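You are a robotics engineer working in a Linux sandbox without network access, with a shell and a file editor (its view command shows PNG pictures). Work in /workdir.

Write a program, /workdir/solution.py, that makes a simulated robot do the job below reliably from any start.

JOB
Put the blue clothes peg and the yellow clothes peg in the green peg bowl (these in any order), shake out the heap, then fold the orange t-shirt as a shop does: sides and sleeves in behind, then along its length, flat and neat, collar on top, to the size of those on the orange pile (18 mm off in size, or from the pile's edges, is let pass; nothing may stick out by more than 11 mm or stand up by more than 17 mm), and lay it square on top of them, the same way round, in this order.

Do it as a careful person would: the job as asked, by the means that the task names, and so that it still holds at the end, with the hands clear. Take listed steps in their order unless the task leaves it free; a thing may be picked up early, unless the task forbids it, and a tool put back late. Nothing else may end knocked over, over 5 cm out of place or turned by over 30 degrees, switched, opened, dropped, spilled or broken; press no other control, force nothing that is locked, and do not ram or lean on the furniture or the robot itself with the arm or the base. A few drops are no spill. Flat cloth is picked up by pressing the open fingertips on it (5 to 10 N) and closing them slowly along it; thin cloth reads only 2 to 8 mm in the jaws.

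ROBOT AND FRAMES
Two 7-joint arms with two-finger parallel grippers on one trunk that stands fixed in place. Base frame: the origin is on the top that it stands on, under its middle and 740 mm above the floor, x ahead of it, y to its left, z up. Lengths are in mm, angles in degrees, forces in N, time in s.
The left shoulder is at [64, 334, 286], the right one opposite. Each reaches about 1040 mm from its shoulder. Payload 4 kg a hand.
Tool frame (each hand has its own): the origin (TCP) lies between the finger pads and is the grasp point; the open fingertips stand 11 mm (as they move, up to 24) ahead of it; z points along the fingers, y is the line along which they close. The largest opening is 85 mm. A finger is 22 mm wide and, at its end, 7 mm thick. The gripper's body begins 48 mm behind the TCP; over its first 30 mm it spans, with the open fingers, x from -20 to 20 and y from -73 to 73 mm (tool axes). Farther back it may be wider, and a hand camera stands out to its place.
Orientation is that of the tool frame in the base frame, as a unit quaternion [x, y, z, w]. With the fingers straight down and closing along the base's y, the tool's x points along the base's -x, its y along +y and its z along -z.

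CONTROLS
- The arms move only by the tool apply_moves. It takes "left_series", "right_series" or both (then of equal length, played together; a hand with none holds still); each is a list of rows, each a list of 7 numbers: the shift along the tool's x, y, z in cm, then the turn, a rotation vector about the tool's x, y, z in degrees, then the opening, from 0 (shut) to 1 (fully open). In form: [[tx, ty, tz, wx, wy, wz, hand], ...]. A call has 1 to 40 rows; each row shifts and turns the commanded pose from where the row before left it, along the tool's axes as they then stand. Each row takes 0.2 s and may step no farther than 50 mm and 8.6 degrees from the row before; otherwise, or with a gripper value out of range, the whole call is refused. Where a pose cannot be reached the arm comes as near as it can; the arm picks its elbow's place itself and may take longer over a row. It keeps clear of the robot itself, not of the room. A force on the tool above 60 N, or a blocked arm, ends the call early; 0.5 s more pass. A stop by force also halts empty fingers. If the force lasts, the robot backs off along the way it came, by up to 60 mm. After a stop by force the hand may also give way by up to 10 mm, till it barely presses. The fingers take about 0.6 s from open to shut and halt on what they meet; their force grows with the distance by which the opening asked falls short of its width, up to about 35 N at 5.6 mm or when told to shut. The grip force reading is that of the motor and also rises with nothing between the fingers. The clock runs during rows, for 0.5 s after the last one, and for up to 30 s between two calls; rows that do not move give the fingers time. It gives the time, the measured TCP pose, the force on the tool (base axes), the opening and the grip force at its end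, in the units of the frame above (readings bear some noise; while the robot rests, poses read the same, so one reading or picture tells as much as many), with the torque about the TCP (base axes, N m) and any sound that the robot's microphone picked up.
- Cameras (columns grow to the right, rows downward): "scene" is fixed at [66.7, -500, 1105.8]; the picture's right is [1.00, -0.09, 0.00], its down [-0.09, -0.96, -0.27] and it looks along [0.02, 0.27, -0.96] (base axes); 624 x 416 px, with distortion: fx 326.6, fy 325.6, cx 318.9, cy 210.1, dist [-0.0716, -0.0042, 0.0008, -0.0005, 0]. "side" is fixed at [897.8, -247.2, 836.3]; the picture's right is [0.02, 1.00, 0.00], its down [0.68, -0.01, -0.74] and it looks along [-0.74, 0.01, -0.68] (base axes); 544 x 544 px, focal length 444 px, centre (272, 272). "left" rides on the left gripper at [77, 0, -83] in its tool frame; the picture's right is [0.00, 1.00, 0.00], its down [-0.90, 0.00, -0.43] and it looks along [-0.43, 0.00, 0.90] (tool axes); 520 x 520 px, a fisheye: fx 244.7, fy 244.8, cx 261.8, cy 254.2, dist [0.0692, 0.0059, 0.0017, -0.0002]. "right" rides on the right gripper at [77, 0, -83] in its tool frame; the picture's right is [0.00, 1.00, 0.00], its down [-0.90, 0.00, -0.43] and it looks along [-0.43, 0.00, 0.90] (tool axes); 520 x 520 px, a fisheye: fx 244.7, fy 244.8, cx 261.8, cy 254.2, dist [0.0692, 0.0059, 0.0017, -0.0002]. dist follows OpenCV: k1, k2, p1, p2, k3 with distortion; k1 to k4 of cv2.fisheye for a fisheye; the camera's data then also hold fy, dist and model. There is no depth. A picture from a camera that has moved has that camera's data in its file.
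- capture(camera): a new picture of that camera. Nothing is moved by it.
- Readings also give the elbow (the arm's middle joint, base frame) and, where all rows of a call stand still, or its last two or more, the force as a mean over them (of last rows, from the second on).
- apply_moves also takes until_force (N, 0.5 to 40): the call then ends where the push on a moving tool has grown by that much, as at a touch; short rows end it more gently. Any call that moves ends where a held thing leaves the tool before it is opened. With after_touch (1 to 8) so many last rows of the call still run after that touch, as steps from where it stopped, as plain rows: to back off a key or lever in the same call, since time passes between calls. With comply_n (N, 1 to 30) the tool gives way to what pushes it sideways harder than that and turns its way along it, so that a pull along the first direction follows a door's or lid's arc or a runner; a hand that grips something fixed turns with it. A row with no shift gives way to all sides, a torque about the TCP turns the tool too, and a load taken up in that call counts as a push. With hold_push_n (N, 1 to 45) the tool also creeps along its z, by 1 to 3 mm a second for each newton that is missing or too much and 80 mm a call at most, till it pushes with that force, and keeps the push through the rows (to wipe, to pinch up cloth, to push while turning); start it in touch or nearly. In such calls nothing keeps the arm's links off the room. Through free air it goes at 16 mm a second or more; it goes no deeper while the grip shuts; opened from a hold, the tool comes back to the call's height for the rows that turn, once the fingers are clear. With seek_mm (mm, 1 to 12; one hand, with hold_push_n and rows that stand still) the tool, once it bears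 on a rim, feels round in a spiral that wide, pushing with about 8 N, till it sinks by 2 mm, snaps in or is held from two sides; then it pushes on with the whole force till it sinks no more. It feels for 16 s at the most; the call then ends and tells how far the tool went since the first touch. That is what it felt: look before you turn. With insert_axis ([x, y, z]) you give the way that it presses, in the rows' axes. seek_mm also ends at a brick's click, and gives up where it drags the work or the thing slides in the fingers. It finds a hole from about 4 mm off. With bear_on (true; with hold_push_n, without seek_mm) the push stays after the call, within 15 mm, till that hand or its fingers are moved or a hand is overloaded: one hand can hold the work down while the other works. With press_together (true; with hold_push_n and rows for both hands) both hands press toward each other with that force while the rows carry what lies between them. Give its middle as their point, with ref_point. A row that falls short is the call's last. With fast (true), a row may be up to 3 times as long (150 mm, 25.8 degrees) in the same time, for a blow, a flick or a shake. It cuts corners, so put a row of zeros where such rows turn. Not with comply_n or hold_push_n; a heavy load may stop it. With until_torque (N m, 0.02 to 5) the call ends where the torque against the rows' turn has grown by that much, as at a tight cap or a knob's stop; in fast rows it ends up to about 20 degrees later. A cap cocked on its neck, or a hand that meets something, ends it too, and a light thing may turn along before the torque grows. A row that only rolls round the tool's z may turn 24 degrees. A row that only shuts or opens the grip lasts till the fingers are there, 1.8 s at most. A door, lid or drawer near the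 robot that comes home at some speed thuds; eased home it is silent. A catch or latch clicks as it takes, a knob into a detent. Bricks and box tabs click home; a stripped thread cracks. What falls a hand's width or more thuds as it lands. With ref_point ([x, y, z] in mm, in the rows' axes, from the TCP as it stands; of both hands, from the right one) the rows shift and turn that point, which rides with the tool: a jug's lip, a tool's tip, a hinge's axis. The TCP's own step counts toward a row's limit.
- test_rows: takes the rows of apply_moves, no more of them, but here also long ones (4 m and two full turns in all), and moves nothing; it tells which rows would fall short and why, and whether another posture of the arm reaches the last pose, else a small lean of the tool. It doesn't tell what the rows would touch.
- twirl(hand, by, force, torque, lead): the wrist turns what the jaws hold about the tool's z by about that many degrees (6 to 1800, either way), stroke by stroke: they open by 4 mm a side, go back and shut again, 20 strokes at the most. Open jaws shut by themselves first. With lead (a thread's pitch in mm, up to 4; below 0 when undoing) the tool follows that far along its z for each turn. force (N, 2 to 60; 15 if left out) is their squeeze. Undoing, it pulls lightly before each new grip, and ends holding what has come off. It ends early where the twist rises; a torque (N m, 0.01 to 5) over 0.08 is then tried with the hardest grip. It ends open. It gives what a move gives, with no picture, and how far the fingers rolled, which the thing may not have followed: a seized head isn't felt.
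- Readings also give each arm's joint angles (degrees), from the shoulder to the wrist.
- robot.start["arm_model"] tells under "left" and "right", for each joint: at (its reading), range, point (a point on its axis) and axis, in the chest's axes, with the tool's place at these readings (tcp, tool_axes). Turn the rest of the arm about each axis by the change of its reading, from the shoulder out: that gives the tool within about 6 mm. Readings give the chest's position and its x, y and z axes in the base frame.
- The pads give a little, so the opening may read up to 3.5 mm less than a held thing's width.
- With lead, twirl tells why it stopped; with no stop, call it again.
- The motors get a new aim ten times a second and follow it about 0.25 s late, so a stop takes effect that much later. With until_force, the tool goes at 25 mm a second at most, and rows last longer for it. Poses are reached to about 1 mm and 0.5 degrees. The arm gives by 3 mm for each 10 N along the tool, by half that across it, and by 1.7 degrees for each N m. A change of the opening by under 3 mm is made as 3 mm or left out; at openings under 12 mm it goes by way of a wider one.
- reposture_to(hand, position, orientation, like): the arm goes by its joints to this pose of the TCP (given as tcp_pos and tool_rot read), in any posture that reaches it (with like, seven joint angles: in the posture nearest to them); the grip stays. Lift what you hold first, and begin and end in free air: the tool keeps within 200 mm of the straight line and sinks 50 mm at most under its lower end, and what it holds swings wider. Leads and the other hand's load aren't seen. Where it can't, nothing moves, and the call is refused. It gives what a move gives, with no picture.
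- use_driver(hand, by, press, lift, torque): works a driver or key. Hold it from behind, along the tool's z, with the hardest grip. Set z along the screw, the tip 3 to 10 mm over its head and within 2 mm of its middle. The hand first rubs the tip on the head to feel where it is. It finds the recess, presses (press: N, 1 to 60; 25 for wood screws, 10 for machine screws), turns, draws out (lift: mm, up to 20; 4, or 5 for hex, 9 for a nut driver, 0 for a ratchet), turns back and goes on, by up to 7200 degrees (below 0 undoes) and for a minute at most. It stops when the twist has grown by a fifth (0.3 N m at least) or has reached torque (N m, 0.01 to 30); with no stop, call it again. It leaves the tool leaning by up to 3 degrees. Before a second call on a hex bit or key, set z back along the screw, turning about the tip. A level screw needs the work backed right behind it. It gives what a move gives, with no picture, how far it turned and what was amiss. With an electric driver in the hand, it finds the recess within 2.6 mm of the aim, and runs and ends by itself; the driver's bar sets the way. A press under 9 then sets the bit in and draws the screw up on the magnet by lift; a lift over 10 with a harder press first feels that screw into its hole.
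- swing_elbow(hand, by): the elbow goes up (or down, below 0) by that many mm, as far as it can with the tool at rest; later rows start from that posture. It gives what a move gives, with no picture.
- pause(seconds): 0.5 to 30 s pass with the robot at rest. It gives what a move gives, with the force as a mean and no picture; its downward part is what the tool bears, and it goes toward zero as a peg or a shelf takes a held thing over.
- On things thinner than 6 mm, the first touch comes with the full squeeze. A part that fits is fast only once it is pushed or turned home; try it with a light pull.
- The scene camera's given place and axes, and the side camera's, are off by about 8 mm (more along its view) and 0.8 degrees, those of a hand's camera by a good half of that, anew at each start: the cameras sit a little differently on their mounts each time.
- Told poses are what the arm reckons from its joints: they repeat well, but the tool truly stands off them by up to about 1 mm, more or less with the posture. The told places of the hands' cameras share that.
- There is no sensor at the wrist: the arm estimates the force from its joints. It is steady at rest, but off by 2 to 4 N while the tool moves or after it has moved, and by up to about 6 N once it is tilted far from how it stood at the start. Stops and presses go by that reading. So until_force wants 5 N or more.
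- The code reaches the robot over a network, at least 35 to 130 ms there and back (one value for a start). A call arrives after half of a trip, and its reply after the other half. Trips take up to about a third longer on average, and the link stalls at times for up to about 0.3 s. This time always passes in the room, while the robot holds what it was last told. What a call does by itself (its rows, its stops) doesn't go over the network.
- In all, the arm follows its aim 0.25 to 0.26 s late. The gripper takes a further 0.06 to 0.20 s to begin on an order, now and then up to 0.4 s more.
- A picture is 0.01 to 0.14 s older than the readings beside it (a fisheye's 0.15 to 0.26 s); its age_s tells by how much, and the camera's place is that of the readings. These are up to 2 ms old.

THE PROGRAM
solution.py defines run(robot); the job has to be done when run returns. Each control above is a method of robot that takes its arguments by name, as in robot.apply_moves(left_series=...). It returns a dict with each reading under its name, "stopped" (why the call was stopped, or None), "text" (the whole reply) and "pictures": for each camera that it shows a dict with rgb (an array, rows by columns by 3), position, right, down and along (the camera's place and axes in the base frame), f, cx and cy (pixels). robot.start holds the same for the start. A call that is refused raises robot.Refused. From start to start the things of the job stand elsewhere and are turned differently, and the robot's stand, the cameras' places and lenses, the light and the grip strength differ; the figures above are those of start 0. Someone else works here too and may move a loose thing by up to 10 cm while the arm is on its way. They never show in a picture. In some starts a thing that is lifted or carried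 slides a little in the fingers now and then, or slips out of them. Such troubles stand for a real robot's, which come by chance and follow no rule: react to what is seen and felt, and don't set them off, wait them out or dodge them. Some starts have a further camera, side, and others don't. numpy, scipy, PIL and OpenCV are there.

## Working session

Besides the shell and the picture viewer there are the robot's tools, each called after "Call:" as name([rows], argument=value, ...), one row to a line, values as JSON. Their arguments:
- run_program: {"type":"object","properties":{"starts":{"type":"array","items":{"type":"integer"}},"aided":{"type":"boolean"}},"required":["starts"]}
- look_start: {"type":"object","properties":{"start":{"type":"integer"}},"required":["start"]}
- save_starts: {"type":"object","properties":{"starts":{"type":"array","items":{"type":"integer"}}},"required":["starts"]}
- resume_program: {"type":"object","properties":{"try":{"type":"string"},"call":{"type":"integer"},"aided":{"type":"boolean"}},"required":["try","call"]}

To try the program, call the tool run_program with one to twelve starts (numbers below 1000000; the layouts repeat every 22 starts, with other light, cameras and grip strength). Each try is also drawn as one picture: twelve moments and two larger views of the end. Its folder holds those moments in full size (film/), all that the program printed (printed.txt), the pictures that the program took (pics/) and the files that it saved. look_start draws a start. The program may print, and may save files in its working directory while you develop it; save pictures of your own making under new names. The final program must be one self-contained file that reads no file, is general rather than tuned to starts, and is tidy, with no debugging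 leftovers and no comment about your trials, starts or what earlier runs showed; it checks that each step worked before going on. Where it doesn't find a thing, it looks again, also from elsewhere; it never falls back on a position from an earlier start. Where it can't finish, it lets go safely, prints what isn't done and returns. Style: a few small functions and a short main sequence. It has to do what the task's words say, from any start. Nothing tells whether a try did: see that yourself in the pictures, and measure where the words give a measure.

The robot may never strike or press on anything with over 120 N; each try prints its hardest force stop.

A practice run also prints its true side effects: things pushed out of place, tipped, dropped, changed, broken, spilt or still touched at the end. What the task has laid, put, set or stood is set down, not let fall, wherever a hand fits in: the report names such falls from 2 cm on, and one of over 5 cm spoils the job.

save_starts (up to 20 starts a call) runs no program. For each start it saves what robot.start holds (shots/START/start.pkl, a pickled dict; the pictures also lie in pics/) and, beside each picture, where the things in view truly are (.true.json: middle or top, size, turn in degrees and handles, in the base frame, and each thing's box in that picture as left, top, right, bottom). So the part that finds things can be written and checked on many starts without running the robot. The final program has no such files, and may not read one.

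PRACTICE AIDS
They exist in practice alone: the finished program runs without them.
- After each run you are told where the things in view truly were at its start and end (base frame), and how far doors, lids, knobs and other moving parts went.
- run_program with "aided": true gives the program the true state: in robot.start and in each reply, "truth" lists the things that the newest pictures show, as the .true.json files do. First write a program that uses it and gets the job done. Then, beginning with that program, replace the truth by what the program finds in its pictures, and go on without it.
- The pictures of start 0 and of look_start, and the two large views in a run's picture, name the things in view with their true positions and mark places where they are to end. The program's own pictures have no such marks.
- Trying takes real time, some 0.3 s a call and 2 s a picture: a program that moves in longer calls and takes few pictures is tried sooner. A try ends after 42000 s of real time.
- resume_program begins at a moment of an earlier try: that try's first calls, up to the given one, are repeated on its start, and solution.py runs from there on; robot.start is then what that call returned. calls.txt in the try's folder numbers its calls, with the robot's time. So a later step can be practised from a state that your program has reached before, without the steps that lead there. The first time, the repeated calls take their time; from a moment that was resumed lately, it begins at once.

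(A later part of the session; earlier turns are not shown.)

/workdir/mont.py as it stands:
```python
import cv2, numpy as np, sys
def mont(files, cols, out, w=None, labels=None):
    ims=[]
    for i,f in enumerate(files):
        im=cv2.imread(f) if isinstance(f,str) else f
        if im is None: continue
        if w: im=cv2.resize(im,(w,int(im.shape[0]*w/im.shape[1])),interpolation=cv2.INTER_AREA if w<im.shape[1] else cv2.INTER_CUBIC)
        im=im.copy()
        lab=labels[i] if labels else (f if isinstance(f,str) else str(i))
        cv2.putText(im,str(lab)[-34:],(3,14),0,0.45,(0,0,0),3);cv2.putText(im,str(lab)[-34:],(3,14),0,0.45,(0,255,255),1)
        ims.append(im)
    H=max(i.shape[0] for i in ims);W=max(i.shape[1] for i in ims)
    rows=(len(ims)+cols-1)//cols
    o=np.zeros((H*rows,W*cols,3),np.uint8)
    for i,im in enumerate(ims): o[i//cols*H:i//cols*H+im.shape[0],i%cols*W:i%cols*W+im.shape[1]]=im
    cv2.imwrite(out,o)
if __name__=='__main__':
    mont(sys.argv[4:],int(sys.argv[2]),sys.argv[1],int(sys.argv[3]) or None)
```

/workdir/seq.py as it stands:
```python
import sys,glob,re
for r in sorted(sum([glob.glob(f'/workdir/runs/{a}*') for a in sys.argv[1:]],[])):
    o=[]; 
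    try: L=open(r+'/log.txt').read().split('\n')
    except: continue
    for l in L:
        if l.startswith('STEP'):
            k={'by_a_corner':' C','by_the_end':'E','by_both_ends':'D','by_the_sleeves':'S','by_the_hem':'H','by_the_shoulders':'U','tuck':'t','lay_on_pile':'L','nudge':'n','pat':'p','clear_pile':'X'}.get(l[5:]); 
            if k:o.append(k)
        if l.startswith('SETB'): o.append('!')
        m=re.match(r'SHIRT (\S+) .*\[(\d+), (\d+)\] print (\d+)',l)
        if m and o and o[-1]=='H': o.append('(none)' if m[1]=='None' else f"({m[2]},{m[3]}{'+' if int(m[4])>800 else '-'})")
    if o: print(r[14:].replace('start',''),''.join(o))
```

Call:
run_program(starts=[58,59,27,44,32,33,34,35,38,39,41,43], aided=true)

```text
start 58: the program ran to its end; ended at 3771 s after 1949 calls; force stops 0; side effects: pile board was pushed out of place; picture: runs/079_start58/film.png
truly, at the start (base frame, mm): blue clothes peg middle [244.0, 76.0, 20.0], turned -144.0 degrees; green peg bowl middle [142.0, 63.0, 32.0], turned 93.0 degrees; yellow clothes peg middle [322.0, 72.0, 20.0], turned 105.0 degrees; orange t-shirt middle [35.0, -627.0, 35.0], its own corners (two of the hem, then the upper outer ends) [[114.0, -616.0, 2.0], [44.0, -650.0, 1.0], [-2.0, -533.0, 1.0], [109.0, -686.0, 3.0]], the middle of its top edge [-67.0, -596.0, 2.0], 18% lying open; folded orange t-shirt middle [237.0, -125.0, 43.0], turned 94.0 degrees; folded orange t-shirt middle [232.0, -131.0, 22.0], turned 91.0 degrees; shirt board middle [228.0, -58.0, 6.0], turned 93.0 degrees
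truly, at the end (base frame, mm): blue clothes peg middle [221.0, 496.0, 27.0], turned -92.0 degrees; green peg bowl middle [231.0, 496.0, 32.0], turned 88.0 degrees; yellow clothes peg middle [245.0, 496.0, 28.0], turned 86.0 degrees; orange t-shirt middle [288.0, -64.0, -11.0], its own corners (two of the hem, then the upper outer ends) [[417.0, 155.0, 3.0], [93.0, 133.0, 7.0], [66.0, -225.0, 13.0], [417.0, -123.0, -174.0]], the middle of its top edge [343.0, -274.0, 2.0], 79% lying open; folded orange t-shirt middle [321.0, 309.0, 43.0], turned 93.0 degrees; folded orange t-shirt middle [316.0, 302.0, 22.0], turned 91.0 degrees; shirt board middle [316.0, 371.0, 6.0], turned 91.0 degrees
Folding anew: the shirt does not lie square on the pile
Folding anew: a side has not folded in neatly
Folding anew: the front of the shirt lies askew or in a pleat
Not done: the shirt is not folded neatly on the pile (a move fell short).

start 59: the program ran to its end; ended at 1646 s after 813 calls; force stops 0; side effects: none; picture: runs/079_start59/film.png
truly, at the start (base frame, mm): blue clothes peg middle [198.0, 256.0, 20.0], turned 124.0 degrees; green peg bowl middle [115.0, 170.0, 32.0], turned 136.0 degrees; yellow clothes peg middle [240.0, 299.0, 20.0], turned 148.0 degrees; orange t-shirt middle [588.0, -373.0, 35.0], its own corners (two of the hem, then the upper outer ends) [[633.0, -307.0, 2.0], [610.0, -383.0, 2.0], [493.0, -337.0, 1.0], [681.0, -358.0, 3.0]], the middle of its top edge [496.0, -427.0, 2.0], 18% lying open; folded orange t-shirt middle [313.0, 98.0, 43.0], turned 137.0 degrees; folded orange t-shirt middle [313.0, 89.0, 22.0], turned 135.0 degrees; shirt board middle [260.0, 140.0, 6.0], turned 136.0 degrees
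truly, at the end (base frame, mm): blue clothes peg middle [113.0, 169.0, 26.0], turned -98.0 degrees; green peg bowl middle [119.0, 167.0, 32.0], turned 137.0 degrees; yellow clothes peg middle [131.0, 168.0, 28.0], turned -96.0 degrees; orange t-shirt middle [501.0, -259.0, 6.0], its own corners (two of the hem, then the upper outer ends) [[707.0, -96.0, 4.0], [382.0, -20.0, 11.0], [325.0, -367.0, 19.0], [672.0, -421.0, 1.0]], the middle of its top edge [458.0, -463.0, 2.0], 82% lying open; light switch rocker middle [328.0, -733.0, 453.0], turned to 7.0 degrees (shut -7.0, open 7.0); folded orange t-shirt middle [307.0, 106.0, 43.0], turned 132.0 degrees; folded orange t-shirt middle [306.0, 98.0, 22.0], turned 130.0 degrees; shirt board middle [265.0, 141.0, 6.0], turned 137.0 degrees
truly, parts that move: light switch rocker turns from -7 (shut) to 7 (open) degrees: 7 at the start, 7 to 7 on the way, 7 at the end
Taking the shirt anew: a place is out of reach
Taking the shirt anew: the shirt is not in the jaws
Taking the shirt anew: a place is out of reach
Taking the shirt anew: a place is out of reach
Taking the shirt anew: a place is out of reach
Taking the shirt anew: a place is out of reach
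Taking the shirt anew: a place is out of reach
Taking the shirt anew: a place is out of reach
Taking the shirt anew: a place is out of reach
Not done: the shirt is not folded neatly on the pile (stopped in row 2 (right hand): the arm was blocked (upper arm on something outside); the commanded pose is now the measured one).

start 27: the program ran to its end; ended at 592 s after 328 calls; force stops 0; side effects: none; picture: runs/079_start27/film.png
truly, at the start (base frame, mm): blue clothes peg middle [330.0, -58.0, 20.0], turned 93.0 degrees; green peg bowl middle [218.0, -47.0, 32.0], turned 88.0 degrees; yellow clothes peg middle [398.0, -53.0, 20.0], turned 100.0 degrees; orange t-shirt middle [47.0, -755.0, 35.0], its own corners (two of the hem, then the upper outer ends) [[121.0, -786.0, 2.0], [42.0, -778.0, 2.0], [64.0, -655.0, 1.0], [81.0, -843.0, 3.0]], the middle of its top edge [-24.0, -676.0, 2.0], 18% lying open; folded orange t-shirt middle [297.0, -242.0, 43.0], turned 89.0 degrees; shirt board middle [294.0, -175.0, 6.0], turned 88.0 degrees; folded orange t-shirt middle [291.0, -248.0, 22.0], turned 87.0 degrees
truly, at the end (base frame, mm): blue clothes peg middle [204.0, -47.0, 27.0], turned 89.0 degrees; green peg bowl middle [213.0, -47.0, 32.0], turned 89.0 degrees; yellow clothes peg middle [226.0, -47.0, 28.0], turned 91.0 degrees; orange t-shirt middle [298.0, -247.0, 66.0], its own corners (two of the hem, then the upper outer ends) [[169.0, -294.0, 64.0], [186.0, -221.0, 73.0], [254.0, -272.0, 79.0], [234.0, -253.0, 70.0]], the middle of its top edge [180.0, -235.0, 73.0], 29% lying open; folded orange t-shirt middle [294.0, -243.0, 43.0], turned 89.0 degrees; folded orange t-shirt middle [288.0, -249.0, 22.0], turned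 86.0 degrees; shirt board middle [291.0, -175.0, 6.0], turned 88.0 degrees
Taking the peg anew: a place is out of reach

start 44: the program ran to its end; ended at 1469 s after 765 calls; force stops 0; side effects: none; picture: runs/079_start44/film.png
truly, at the start (base frame, mm): blue clothes peg middle [331.0, 47.0, 20.0], turned 81.0 degrees; green peg bowl middle [211.0, 41.0, 32.0], turned 93.0 degrees; yellow clothes peg middle [391.0, 51.0, 20.0], turned 105.0 degrees; orange t-shirt middle [16.0, -687.0, 35.0], its own corners (two of the hem, then the upper outer ends) [[95.0, -693.0, 2.0], [18.0, -711.0, 2.0], [0.0, -587.0, 1.0], [75.0, -760.0, 3.0]], the middle of its top edge [-77.0, -634.0, 2.0], 18% lying open; folded orange t-shirt middle [308.0, -146.0, 43.0], turned 94.0 degrees; folded orange t-shirt middle [302.0, -153.0, 22.0], turned 92.0 degrees; shirt board middle [298.0, -80.0, 6.0], turned 93.0 degrees
truly, at the end (base frame, mm): blue clothes peg middle [198.0, 37.0, 28.0], turned 91.0 degrees; green peg bowl middle [210.0, 37.0, 32.0], turned 93.0 degrees; yellow clothes peg middle [221.0, 38.0, 28.0], turned 95.0 degrees; orange t-shirt middle [316.0, -156.0, 66.0], its own corners (two of the hem, then the upper outer ends) [[189.0, -221.0, 65.0], [192.0, -116.0, 64.0], [250.0, -163.0, 61.0], [272.0, -177.0, 65.0]], the middle of its top edge [205.0, -176.0, 67.0], 28% lying open; folded orange t-shirt middle [308.0, -151.0, 43.0], turned 94.0 degrees; folded orange t-shirt middle [302.0, -158.0, 22.0], turned 91.0 degrees; shirt board middle [299.0, -84.0, 6.0], turned 93.0 degrees
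Folding anew: a side has not folded in neatly
Folding anew: the shirt does not lie neatly on the pile

start 32: the program ran to its end; ended at 534 s after 283 calls; force stops 0; side effects: none; picture: runs/079_start32/film.png
truly, at the start (base frame, mm): blue clothes peg middle [387.0, -2.0, 20.0], turned 80.0 degrees; green peg bowl middle [267.0, -6.0, 32.0], turned 92.0 degrees; yellow clothes peg middle [447.0, 35.0, 20.0], turned 60.0 degrees; orange t-shirt middle [100.0, -706.0, 35.0], its own corners (two of the hem, then the upper outer ends) [[174.0, -735.0, 2.0], [95.0, -730.0, 2.0], [113.0, -606.0, 1.0], [136.0, -793.0, 3.0]], the middle of its top edge [26.0, -629.0, 2.0], 18% lying open; folded orange t-shirt middle [360.0, -195.0, 43.0], turned 93.0 degrees; shirt board middle [352.0, -128.0, 6.0], turned 92.0 degrees; folded orange t-shirt middle [354.0, -201.0, 22.0], turned 91.0 degrees
truly, at the end (base frame, mm): blue clothes peg middle [247.0, -8.0, 28.0], turned 90.0 degrees; green peg bowl middle [259.0, -8.0, 32.0], turned 93.0 degrees; yellow clothes peg middle [271.0, -8.0, 28.0], turned -90.0 degrees; orange t-shirt middle [361.0, -197.0, 66.0], its own corners (two of the hem, then the upper outer ends) [[242.0, -267.0, 65.0], [243.0, -166.0, 70.0], [311.0, -229.0, 66.0], [303.0, -204.0, 59.0]], the middle of its top edge [242.0, -191.0, 65.0], 29% lying open; folded orange t-shirt middle [356.0, -197.0, 43.0], turned 93.0 degrees; folded orange t-shirt middle [350.0, -203.0, 22.0], turned 91.0 degrees; shirt board middle [347.0, -129.0, 6.0], turned 92.0 degrees

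start 33: the program ran to its end; ended at 772 s after 414 calls; force stops 0; side effects: none; picture: runs/079_start33/film.png
truly, at the start (base frame, mm): blue clothes peg middle [329.0, -53.0, 20.0], turned 77.0 degrees; green peg bowl middle [209.0, -52.0, 32.0], turned 89.0 degrees; yellow clothes peg middle [389.0, -54.0, 20.0], turned 101.0 degrees; orange t-shirt middle [15.0, -792.0, 35.0], its own corners (two of the hem, then the upper outer ends) [[94.0, -803.0, 2.0], [16.0, -816.0, 2.0], [5.0, -692.0, 1.0], [69.0, -869.0, 3.0]], the middle of its top edge [-74.0, -734.0, 2.0], 18% lying open; folded orange t-shirt middle [292.0, -245.0, 43.0], turned 91.0 degrees; shirt board middle [287.0, -178.0, 6.0], turned 89.0 degrees; folded orange t-shirt middle [286.0, -251.0, 22.0], turned 88.0 degrees
truly, at the end (base frame, mm): blue clothes peg middle [195.0, -53.0, 27.0], turned 90.0 degrees; green peg bowl middle [207.0, -53.0, 32.0], turned 91.0 degrees; yellow clothes peg middle [218.0, -53.0, 28.0], turned 93.0 degrees; orange t-shirt middle [297.0, -243.0, 67.0], its own corners (two of the hem, then the upper outer ends) [[176.0, -290.0, 59.0], [188.0, -217.0, 75.0], [236.0, -275.0, 71.0], [237.0, -268.0, 58.0]], the middle of its top edge [183.0, -235.0, 70.0], 27% lying open; folded orange t-shirt middle [294.0, -246.0, 43.0], turned 91.0 degrees; folded orange t-shirt middle [288.0, -253.0, 22.0], turned 88.0 degrees; shirt board middle [289.0, -179.0, 6.0], turned 89.0 degrees
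Taking the peg anew: a place is out of reach

start 34: the program ran to its end; ended at 606 s after 329 calls; force stops 0; side effects: none; picture: runs/079_start34/film.png
truly, at the start (base frame, mm): blue clothes peg middle [355.0, 122.0, 20.0], turned -61.0 degrees; green peg bowl middle [251.0, 82.0, 32.0], turned 100.0 degrees; yellow clothes peg middle [428.0, 114.0, 20.0], turned 112.0 degrees; orange t-shirt middle [205.0, -622.0, 35.0], its own corners (two of the hem, then the upper outer ends) [[284.0, -610.0, 2.0], [213.0, -645.0, 2.0], [167.0, -529.0, 1.0], [279.0, -680.0, 3.0]], the middle of its top edge [103.0, -592.0, 2.0], 18% lying open; folded orange t-shirt middle [370.0, -92.0, 43.0], turned 102.0 degrees; folded orange t-shirt middle [366.0, -99.0, 22.0], turned 99.0 degrees; shirt board middle [353.0, -27.0, 6.0], turned 100.0 degrees
truly, at the end (base frame, mm): blue clothes peg middle [237.0, 82.0, 28.0], turned -93.0 degrees; green peg bowl middle [250.0, 83.0, 32.0], turned 100.0 degrees; yellow clothes peg middle [259.0, 83.0, 27.0], turned 92.0 degrees; orange t-shirt middle [378.0, -90.0, 67.0], its own corners (two of the hem, then the upper outer ends) [[273.0, -161.0, 61.0], [267.0, -68.0, 66.0], [340.0, -147.0, 69.0], [338.0, -117.0, 61.0]], the middle of its top edge [266.0, -104.0, 59.0], 27% lying open; folded orange t-shirt middle [372.0, -91.0, 43.0], turned 101.0 degrees; folded orange t-shirt middle [367.0, -98.0, 22.0], turned 99.0 degrees; shirt board middle [355.0, -26.0, 6.0], turned 100.0 degrees

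start 35: the program ran to its end; ended at 524 s after 291 calls; force stops 0; side effects: none; picture: runs/079_start35/film.png
truly, at the start (base frame, mm): blue clothes peg middle [376.0, 78.0, 20.0], turned 85.0 degrees; green peg bowl middle [278.0, 80.0, 32.0], turned 108.0 degrees; yellow clothes peg middle [436.0, 85.0, 20.0], turned 109.0 degrees; orange t-shirt middle [87.0, -670.0, 35.0], its own corners (two of the hem, then the upper outer ends) [[162.0, -698.0, 2.0], [83.0, -694.0, 2.0], [99.0, -570.0, 1.0], [123.0, -757.0, 3.0]], the middle of its top edge [13.0, -594.0, 2.0], 18% lying open; folded orange t-shirt middle [364.0, -116.0, 43.0], turned 98.0 degrees; folded orange t-shirt middle [359.0, -123.0, 22.0], turned 95.0 degrees; shirt board middle [351.0, -50.0, 6.0], turned 97.0 degrees
truly, at the end (base frame, mm): blue clothes peg middle [278.0, 89.0, 26.0], turned 91.0 degrees; green peg bowl middle [286.0, 90.0, 32.0], turned 108.0 degrees; yellow clothes peg middle [295.0, 88.0, 27.0], turned 87.0 degrees; orange t-shirt middle [376.0, -102.0, 65.0], its own corners (two of the hem, then the upper outer ends) [[266.0, -190.0, 62.0], [256.0, -86.0, 67.0], [319.0, -122.0, 62.0], [318.0, -122.0, 59.0]], the middle of its top edge [257.0, -106.0, 66.0], 29% lying open; folded orange t-shirt middle [373.0, -103.0, 43.0], turned 98.0 degrees; shirt board middle [359.0, -36.0, 6.0], turned 97.0 degrees; folded orange t-shirt middle [368.0, -110.0, 22.0], turned 95.0 degrees

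start 38: the program ran to its end; ended at 747 s after 416 calls; force stops 0; side effects: none; picture: runs/079_start38/film.png
truly, at the start (base frame, mm): blue clothes peg middle [323.0, 127.0, 20.0], turned -99.0 degrees; green peg bowl middle [225.0, 117.0, 32.0], turned -162.0 degrees; yellow clothes peg middle [389.0, 103.0, 20.0], turned 102.0 degrees; orange t-shirt middle [26.0, -627.0, 35.0], its own corners (two of the hem, then the upper outer ends) [[106.0, -629.0, 2.0], [30.0, -651.0, 2.0], [5.0, -528.0, 1.0], [89.0, -697.0, 3.0]], the middle of its top edge [-69.0, -579.0, 2.0], 18% lying open; folded orange t-shirt middle [293.0, -89.0, 43.0], turned 91.0 degrees; folded orange t-shirt middle [288.0, -95.0, 22.0], turned 88.0 degrees; shirt board middle [288.0, -22.0, 6.0], turned 90.0 degrees
truly, at the end (base frame, mm): blue clothes peg middle [207.0, 123.0, 27.0], turned -91.0 degrees; green peg bowl middle [216.0, 122.0, 32.0], turned -160.0 degrees; yellow clothes peg middle [228.0, 120.0, 28.0], turned 85.0 degrees; orange t-shirt middle [302.0, -81.0, 65.0], its own corners (two of the hem, then the upper outer ends) [[177.0, -141.0, 66.0], [182.0, -51.0, 64.0], [238.0, -109.0, 69.0], [256.0, -104.0, 59.0]], the middle of its top edge [187.0, -83.0, 67.0], 27% lying open; folded orange t-shirt middle [295.0, -86.0, 43.0], turned 94.0 degrees; folded orange t-shirt middle [285.0, -84.0, 22.0], turned 88.0 degrees; shirt board middle [286.0, -10.0, 6.0], turned 90.0 degrees
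truly, parts that move: light switch rocker turns from -7 (shut) to 7 (open) degrees: 7 at the start, 7 to 7 on the way, 7 at the end
Folding anew: a side has not folded in neatly

start 39: the program ran to its end; ended at 467 s after 264 calls; force stops 0; side effects: none; picture: runs/079_start39/film.png
truly, at the start (base frame, mm): blue clothes peg middle [397.0, 112.0, 20.0], turned 83.0 degrees; green peg bowl middle [287.0, 91.0, 32.0], turned 6.0 degrees; yellow clothes peg middle [457.0, 117.0, 20.0], turned 107.0 degrees; orange t-shirt middle [71.0, -594.0, 35.0], its own corners (two of the hem, then the upper outer ends) [[143.0, -629.0, 2.0], [65.0, -618.0, 2.0], [93.0, -496.0, 1.0], [100.0, -684.0, 3.0]], the middle of its top edge [4.0, -512.0, 2.0], 18% lying open; folded orange t-shirt middle [378.0, -83.0, 43.0], turned 96.0 degrees; folded orange t-shirt middle [373.0, -89.0, 22.0], turned 93.0 degrees; shirt board middle [367.0, -16.0, 6.0], turned 95.0 degrees
truly, at the end (base frame, mm): blue clothes peg middle [275.0, 76.0, 28.0], turned 93.0 degrees; green peg bowl middle [287.0, 77.0, 32.0], turned 6.0 degrees; yellow clothes peg middle [296.0, 77.0, 27.0], turned 94.0 degrees; orange t-shirt middle [386.0, -92.0, 65.0], its own corners (two of the hem, then the upper outer ends) [[271.0, -141.0, 67.0], [265.0, -65.0, 65.0], [336.0, -116.0, 76.0], [327.0, -96.0, 63.0]], the middle of its top edge [269.0, -94.0, 72.0], 28% lying open; folded orange t-shirt middle [380.0, -96.0, 43.0], turned 96.0 degrees; folded orange t-shirt middle [374.0, -103.0, 22.0], turned 93.0 degrees; shirt board middle [368.0, -30.0, 6.0], turned 95.0 degrees
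truly, parts that move: light switch rocker turns from -7 (shut) to 7 (open) degrees: 7 at the start, 7 to 7 on the way, 7 at the end

start 41: the program ran to its end; ended at 910 s after 481 calls; force stops 0; side effects: none; picture: runs/079_start41/film.png
truly, at the start (base frame, mm): blue clothes peg middle [341.0, 27.0, 20.0], turned 137.0 degrees; green peg bowl middle [234.0, -5.0, 32.0], turned 95.0 degrees; yellow clothes peg middle [434.0, 17.0, 20.0], turned 36.0 degrees; orange t-shirt middle [64.0, -714.0, 35.0], its own corners (two of the hem, then the upper outer ends) [[144.0, -722.0, 2.0], [66.0, -737.0, 2.0], [52.0, -613.0, 1.0], [121.0, -789.0, 3.0]], the middle of its top edge [-27.0, -658.0, 2.0], 18% lying open; folded orange t-shirt middle [336.0, -189.0, 43.0], turned 96.0 degrees; shirt board middle [325.0, -122.0, 6.0], turned 95.0 degrees; folded orange t-shirt middle [331.0, -195.0, 22.0], turned 94.0 degrees
truly, at the end (base frame, mm): blue clothes peg middle [218.0, -6.0, 28.0], turned 93.0 degrees; green peg bowl middle [232.0, -6.0, 32.0], turned 95.0 degrees; yellow clothes peg middle [238.0, -6.0, 26.0], turned 93.0 degrees; orange t-shirt middle [348.0, -191.0, 65.0], its own corners (two of the hem, then the upper outer ends) [[240.0, -253.0, 63.0], [223.0, -171.0, 68.0], [306.0, -222.0, 70.0], [288.0, -208.0, 63.0]], the middle of its top edge [226.0, -193.0, 66.0], 29% lying open; folded orange t-shirt middle [341.0, -189.0, 43.0], turned 97.0 degrees; folded orange t-shirt middle [335.0, -196.0, 22.0], turned 94.0 degrees; shirt board middle [328.0, -122.0, 6.0], turned 96.0 degrees
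truly, parts that move: light switch rocker turns from -7 (shut) to 7 (open) degrees: 7 at the start, 7 to 7 on the way, 7 at the end
Taking the peg anew: the blue peg is not in the jaws
Folding anew: the front of the shirt lies askew or in a pleat

start 43: the program ran to its end; ended at 470 s after 255 calls; force stops 0; side effects: none; picture: runs/079_start43/film.png
truly, at the start (base frame, mm): blue clothes peg middle [379.0, 121.0, 20.0], turned -114.0 degrees; green peg bowl middle [256.0, 93.0, 32.0], turned 89.0 degrees; yellow clothes peg middle [436.0, 91.0, 20.0], turned 101.0 degrees; orange t-shirt middle [106.0, -557.0, 35.0], its own corners (two of the hem, then the upper outer ends) [[183.0, -581.0, 2.0], [104.0, -581.0, 2.0], [113.0, -457.0, 1.0], [148.0, -642.0, 3.0]], the middle of its top edge [28.0, -485.0, 2.0], 18% lying open; folded orange t-shirt middle [338.0, -100.0, 43.0], turned 90.0 degrees; folded orange t-shirt middle [333.0, -106.0, 22.0], turned 88.0 degrees; shirt board middle [334.0, -33.0, 6.0], turned 89.0 degrees
truly, at the end (base frame, mm): blue clothes peg middle [237.0, 90.0, 28.0], turned -90.0 degrees; green peg bowl middle [249.0, 90.0, 32.0], turned 88.0 degrees; yellow clothes peg middle [260.0, 90.0, 27.0], turned 91.0 degrees; orange t-shirt middle [343.0, -100.0, 66.0], its own corners (two of the hem, then the upper outer ends) [[207.0, -164.0, 81.0], [218.0, -37.0, 68.0], [299.0, -123.0, 79.0], [292.0, -118.0, 59.0]], the middle of its top edge [234.0, -103.0, 60.0], 28% lying open; folded orange t-shirt middle [337.0, -102.0, 43.0], turned 91.0 degrees; folded orange t-shirt middle [332.0, -108.0, 22.0], turned 88.0 degrees; shirt board middle [332.0, -35.0, 6.0], turned 89.0 degrees
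```

```bash
cd /workdir; python3 seq.py 079; for r in runs/079_*; do echo -n "${r:14} $(grep -o '^[0-9]* \[[0-9|]*\]' $r/log.txt | tail -1) "; grep "STACK" $r/log.txt | tail -1 | tr -d '\n'; grep RELIEF $r/log.txt | tail -1 | cut -d' ' -f3-8; done | sed 's/, /,/g'; python3 mont.py pics/t.png 6 270 $(for r in runs/079_*; do ls $r/end*.png 2>/dev/null| sort -V | tail -1; done)
```

```text
079_27 ! CDSH(471,349+)ttLnnppp
079_32  CDSH(474,354+)ttLpp
079_33 ! CEDS CEDSH(473,346-)H(480,352+)ttLn
079_34  CEDSH(476,344-)H(480,342+)ttLppp
079_35  CDSH(476,352+)ttLppp
079_38  CDH(443,348+)t!X CEEDSH(475,343+)ttLnn
079_39  CDSH(483,348+)ttLn
079_41 ! CDSH(476,351+)ttL!X CDH(477,341+)ttLnppp
079_43  CDSH(473,352+)ttL
079_44  CEEDSH(462,346-)H(456,340+)t!X CEDSH(467,344-)H(475,348+)ttLppp!X CEEDSH(480,346+)ttLnppp
079_58  CEEDS CEEDS CEEDS CDS CEEDSH(473,317-)H(459,328+)ttL!X CEEDS CEEDSH(465,319-)H(453,313+)tt!X CEEDS CEEDS CEEDH(461,323-)H(461,329+)ttL!X CEEDS CDS CEEDSH(none) CEEDH(437,307+)U CEEDSH(466,318-)H(468,318+)t!
079_59  CEDS CEDS! CEED! CDS! CDS CEDS! CDH(458,344+)U!H(441,352+)U!H(439,354+) CEDS! CEDSH(409,343-)U!H(421,350+)U!!
27 328 [592|2397] STACK off [[4,7],[-3,-6],[7,13]] out [8,10][71,73,77,83,86,86]
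32 283 [534|2360] STACK off [[5,4],[-5,-6],[9,10]] out [7,5][65,73,79,85,86,94]
33 414 [772|3342] STACK off [[3,4],[-5,2],[8,2]] out [12,8][67,73,81,87,90,91]
34 329 [606|2748] STACK off [[5,2],[-4,1],[9,2]] out [12,9][65,71,76,82,83,83]
35 291 [524|2308] STACK off [[1,8],[-5,-8],[6,17]] out [7,8][66,72,76,79,84,90]
38 416 [747|3300] STACK off [[9,0],[-3,-6],[12,5]] out [10,8][65,71,77,83,85,85]
39 264 [467|2066] STACK off [[5,8],[-3,1],[8,7]] out [8,7][71,72,75,81,83,83]
41 481 [909|3708] STACK off [[5,8],[-3,-4],[8,12]] out [6,4][66,69,74,84,86,114]
43 255 [469|2165] STACK off [[4,5],[-10,-2],[14,6]] out [11,9][60,71,78,83,87,89]
44 765 [1468|6214] STACK off [[5,8],[-4,-6],[9,14]] out [7,6][68,73,79,86,89,95]
58 1949 [3771|18656] [66,80,83,86,87,87]
59 813 [1646|7870] 
```

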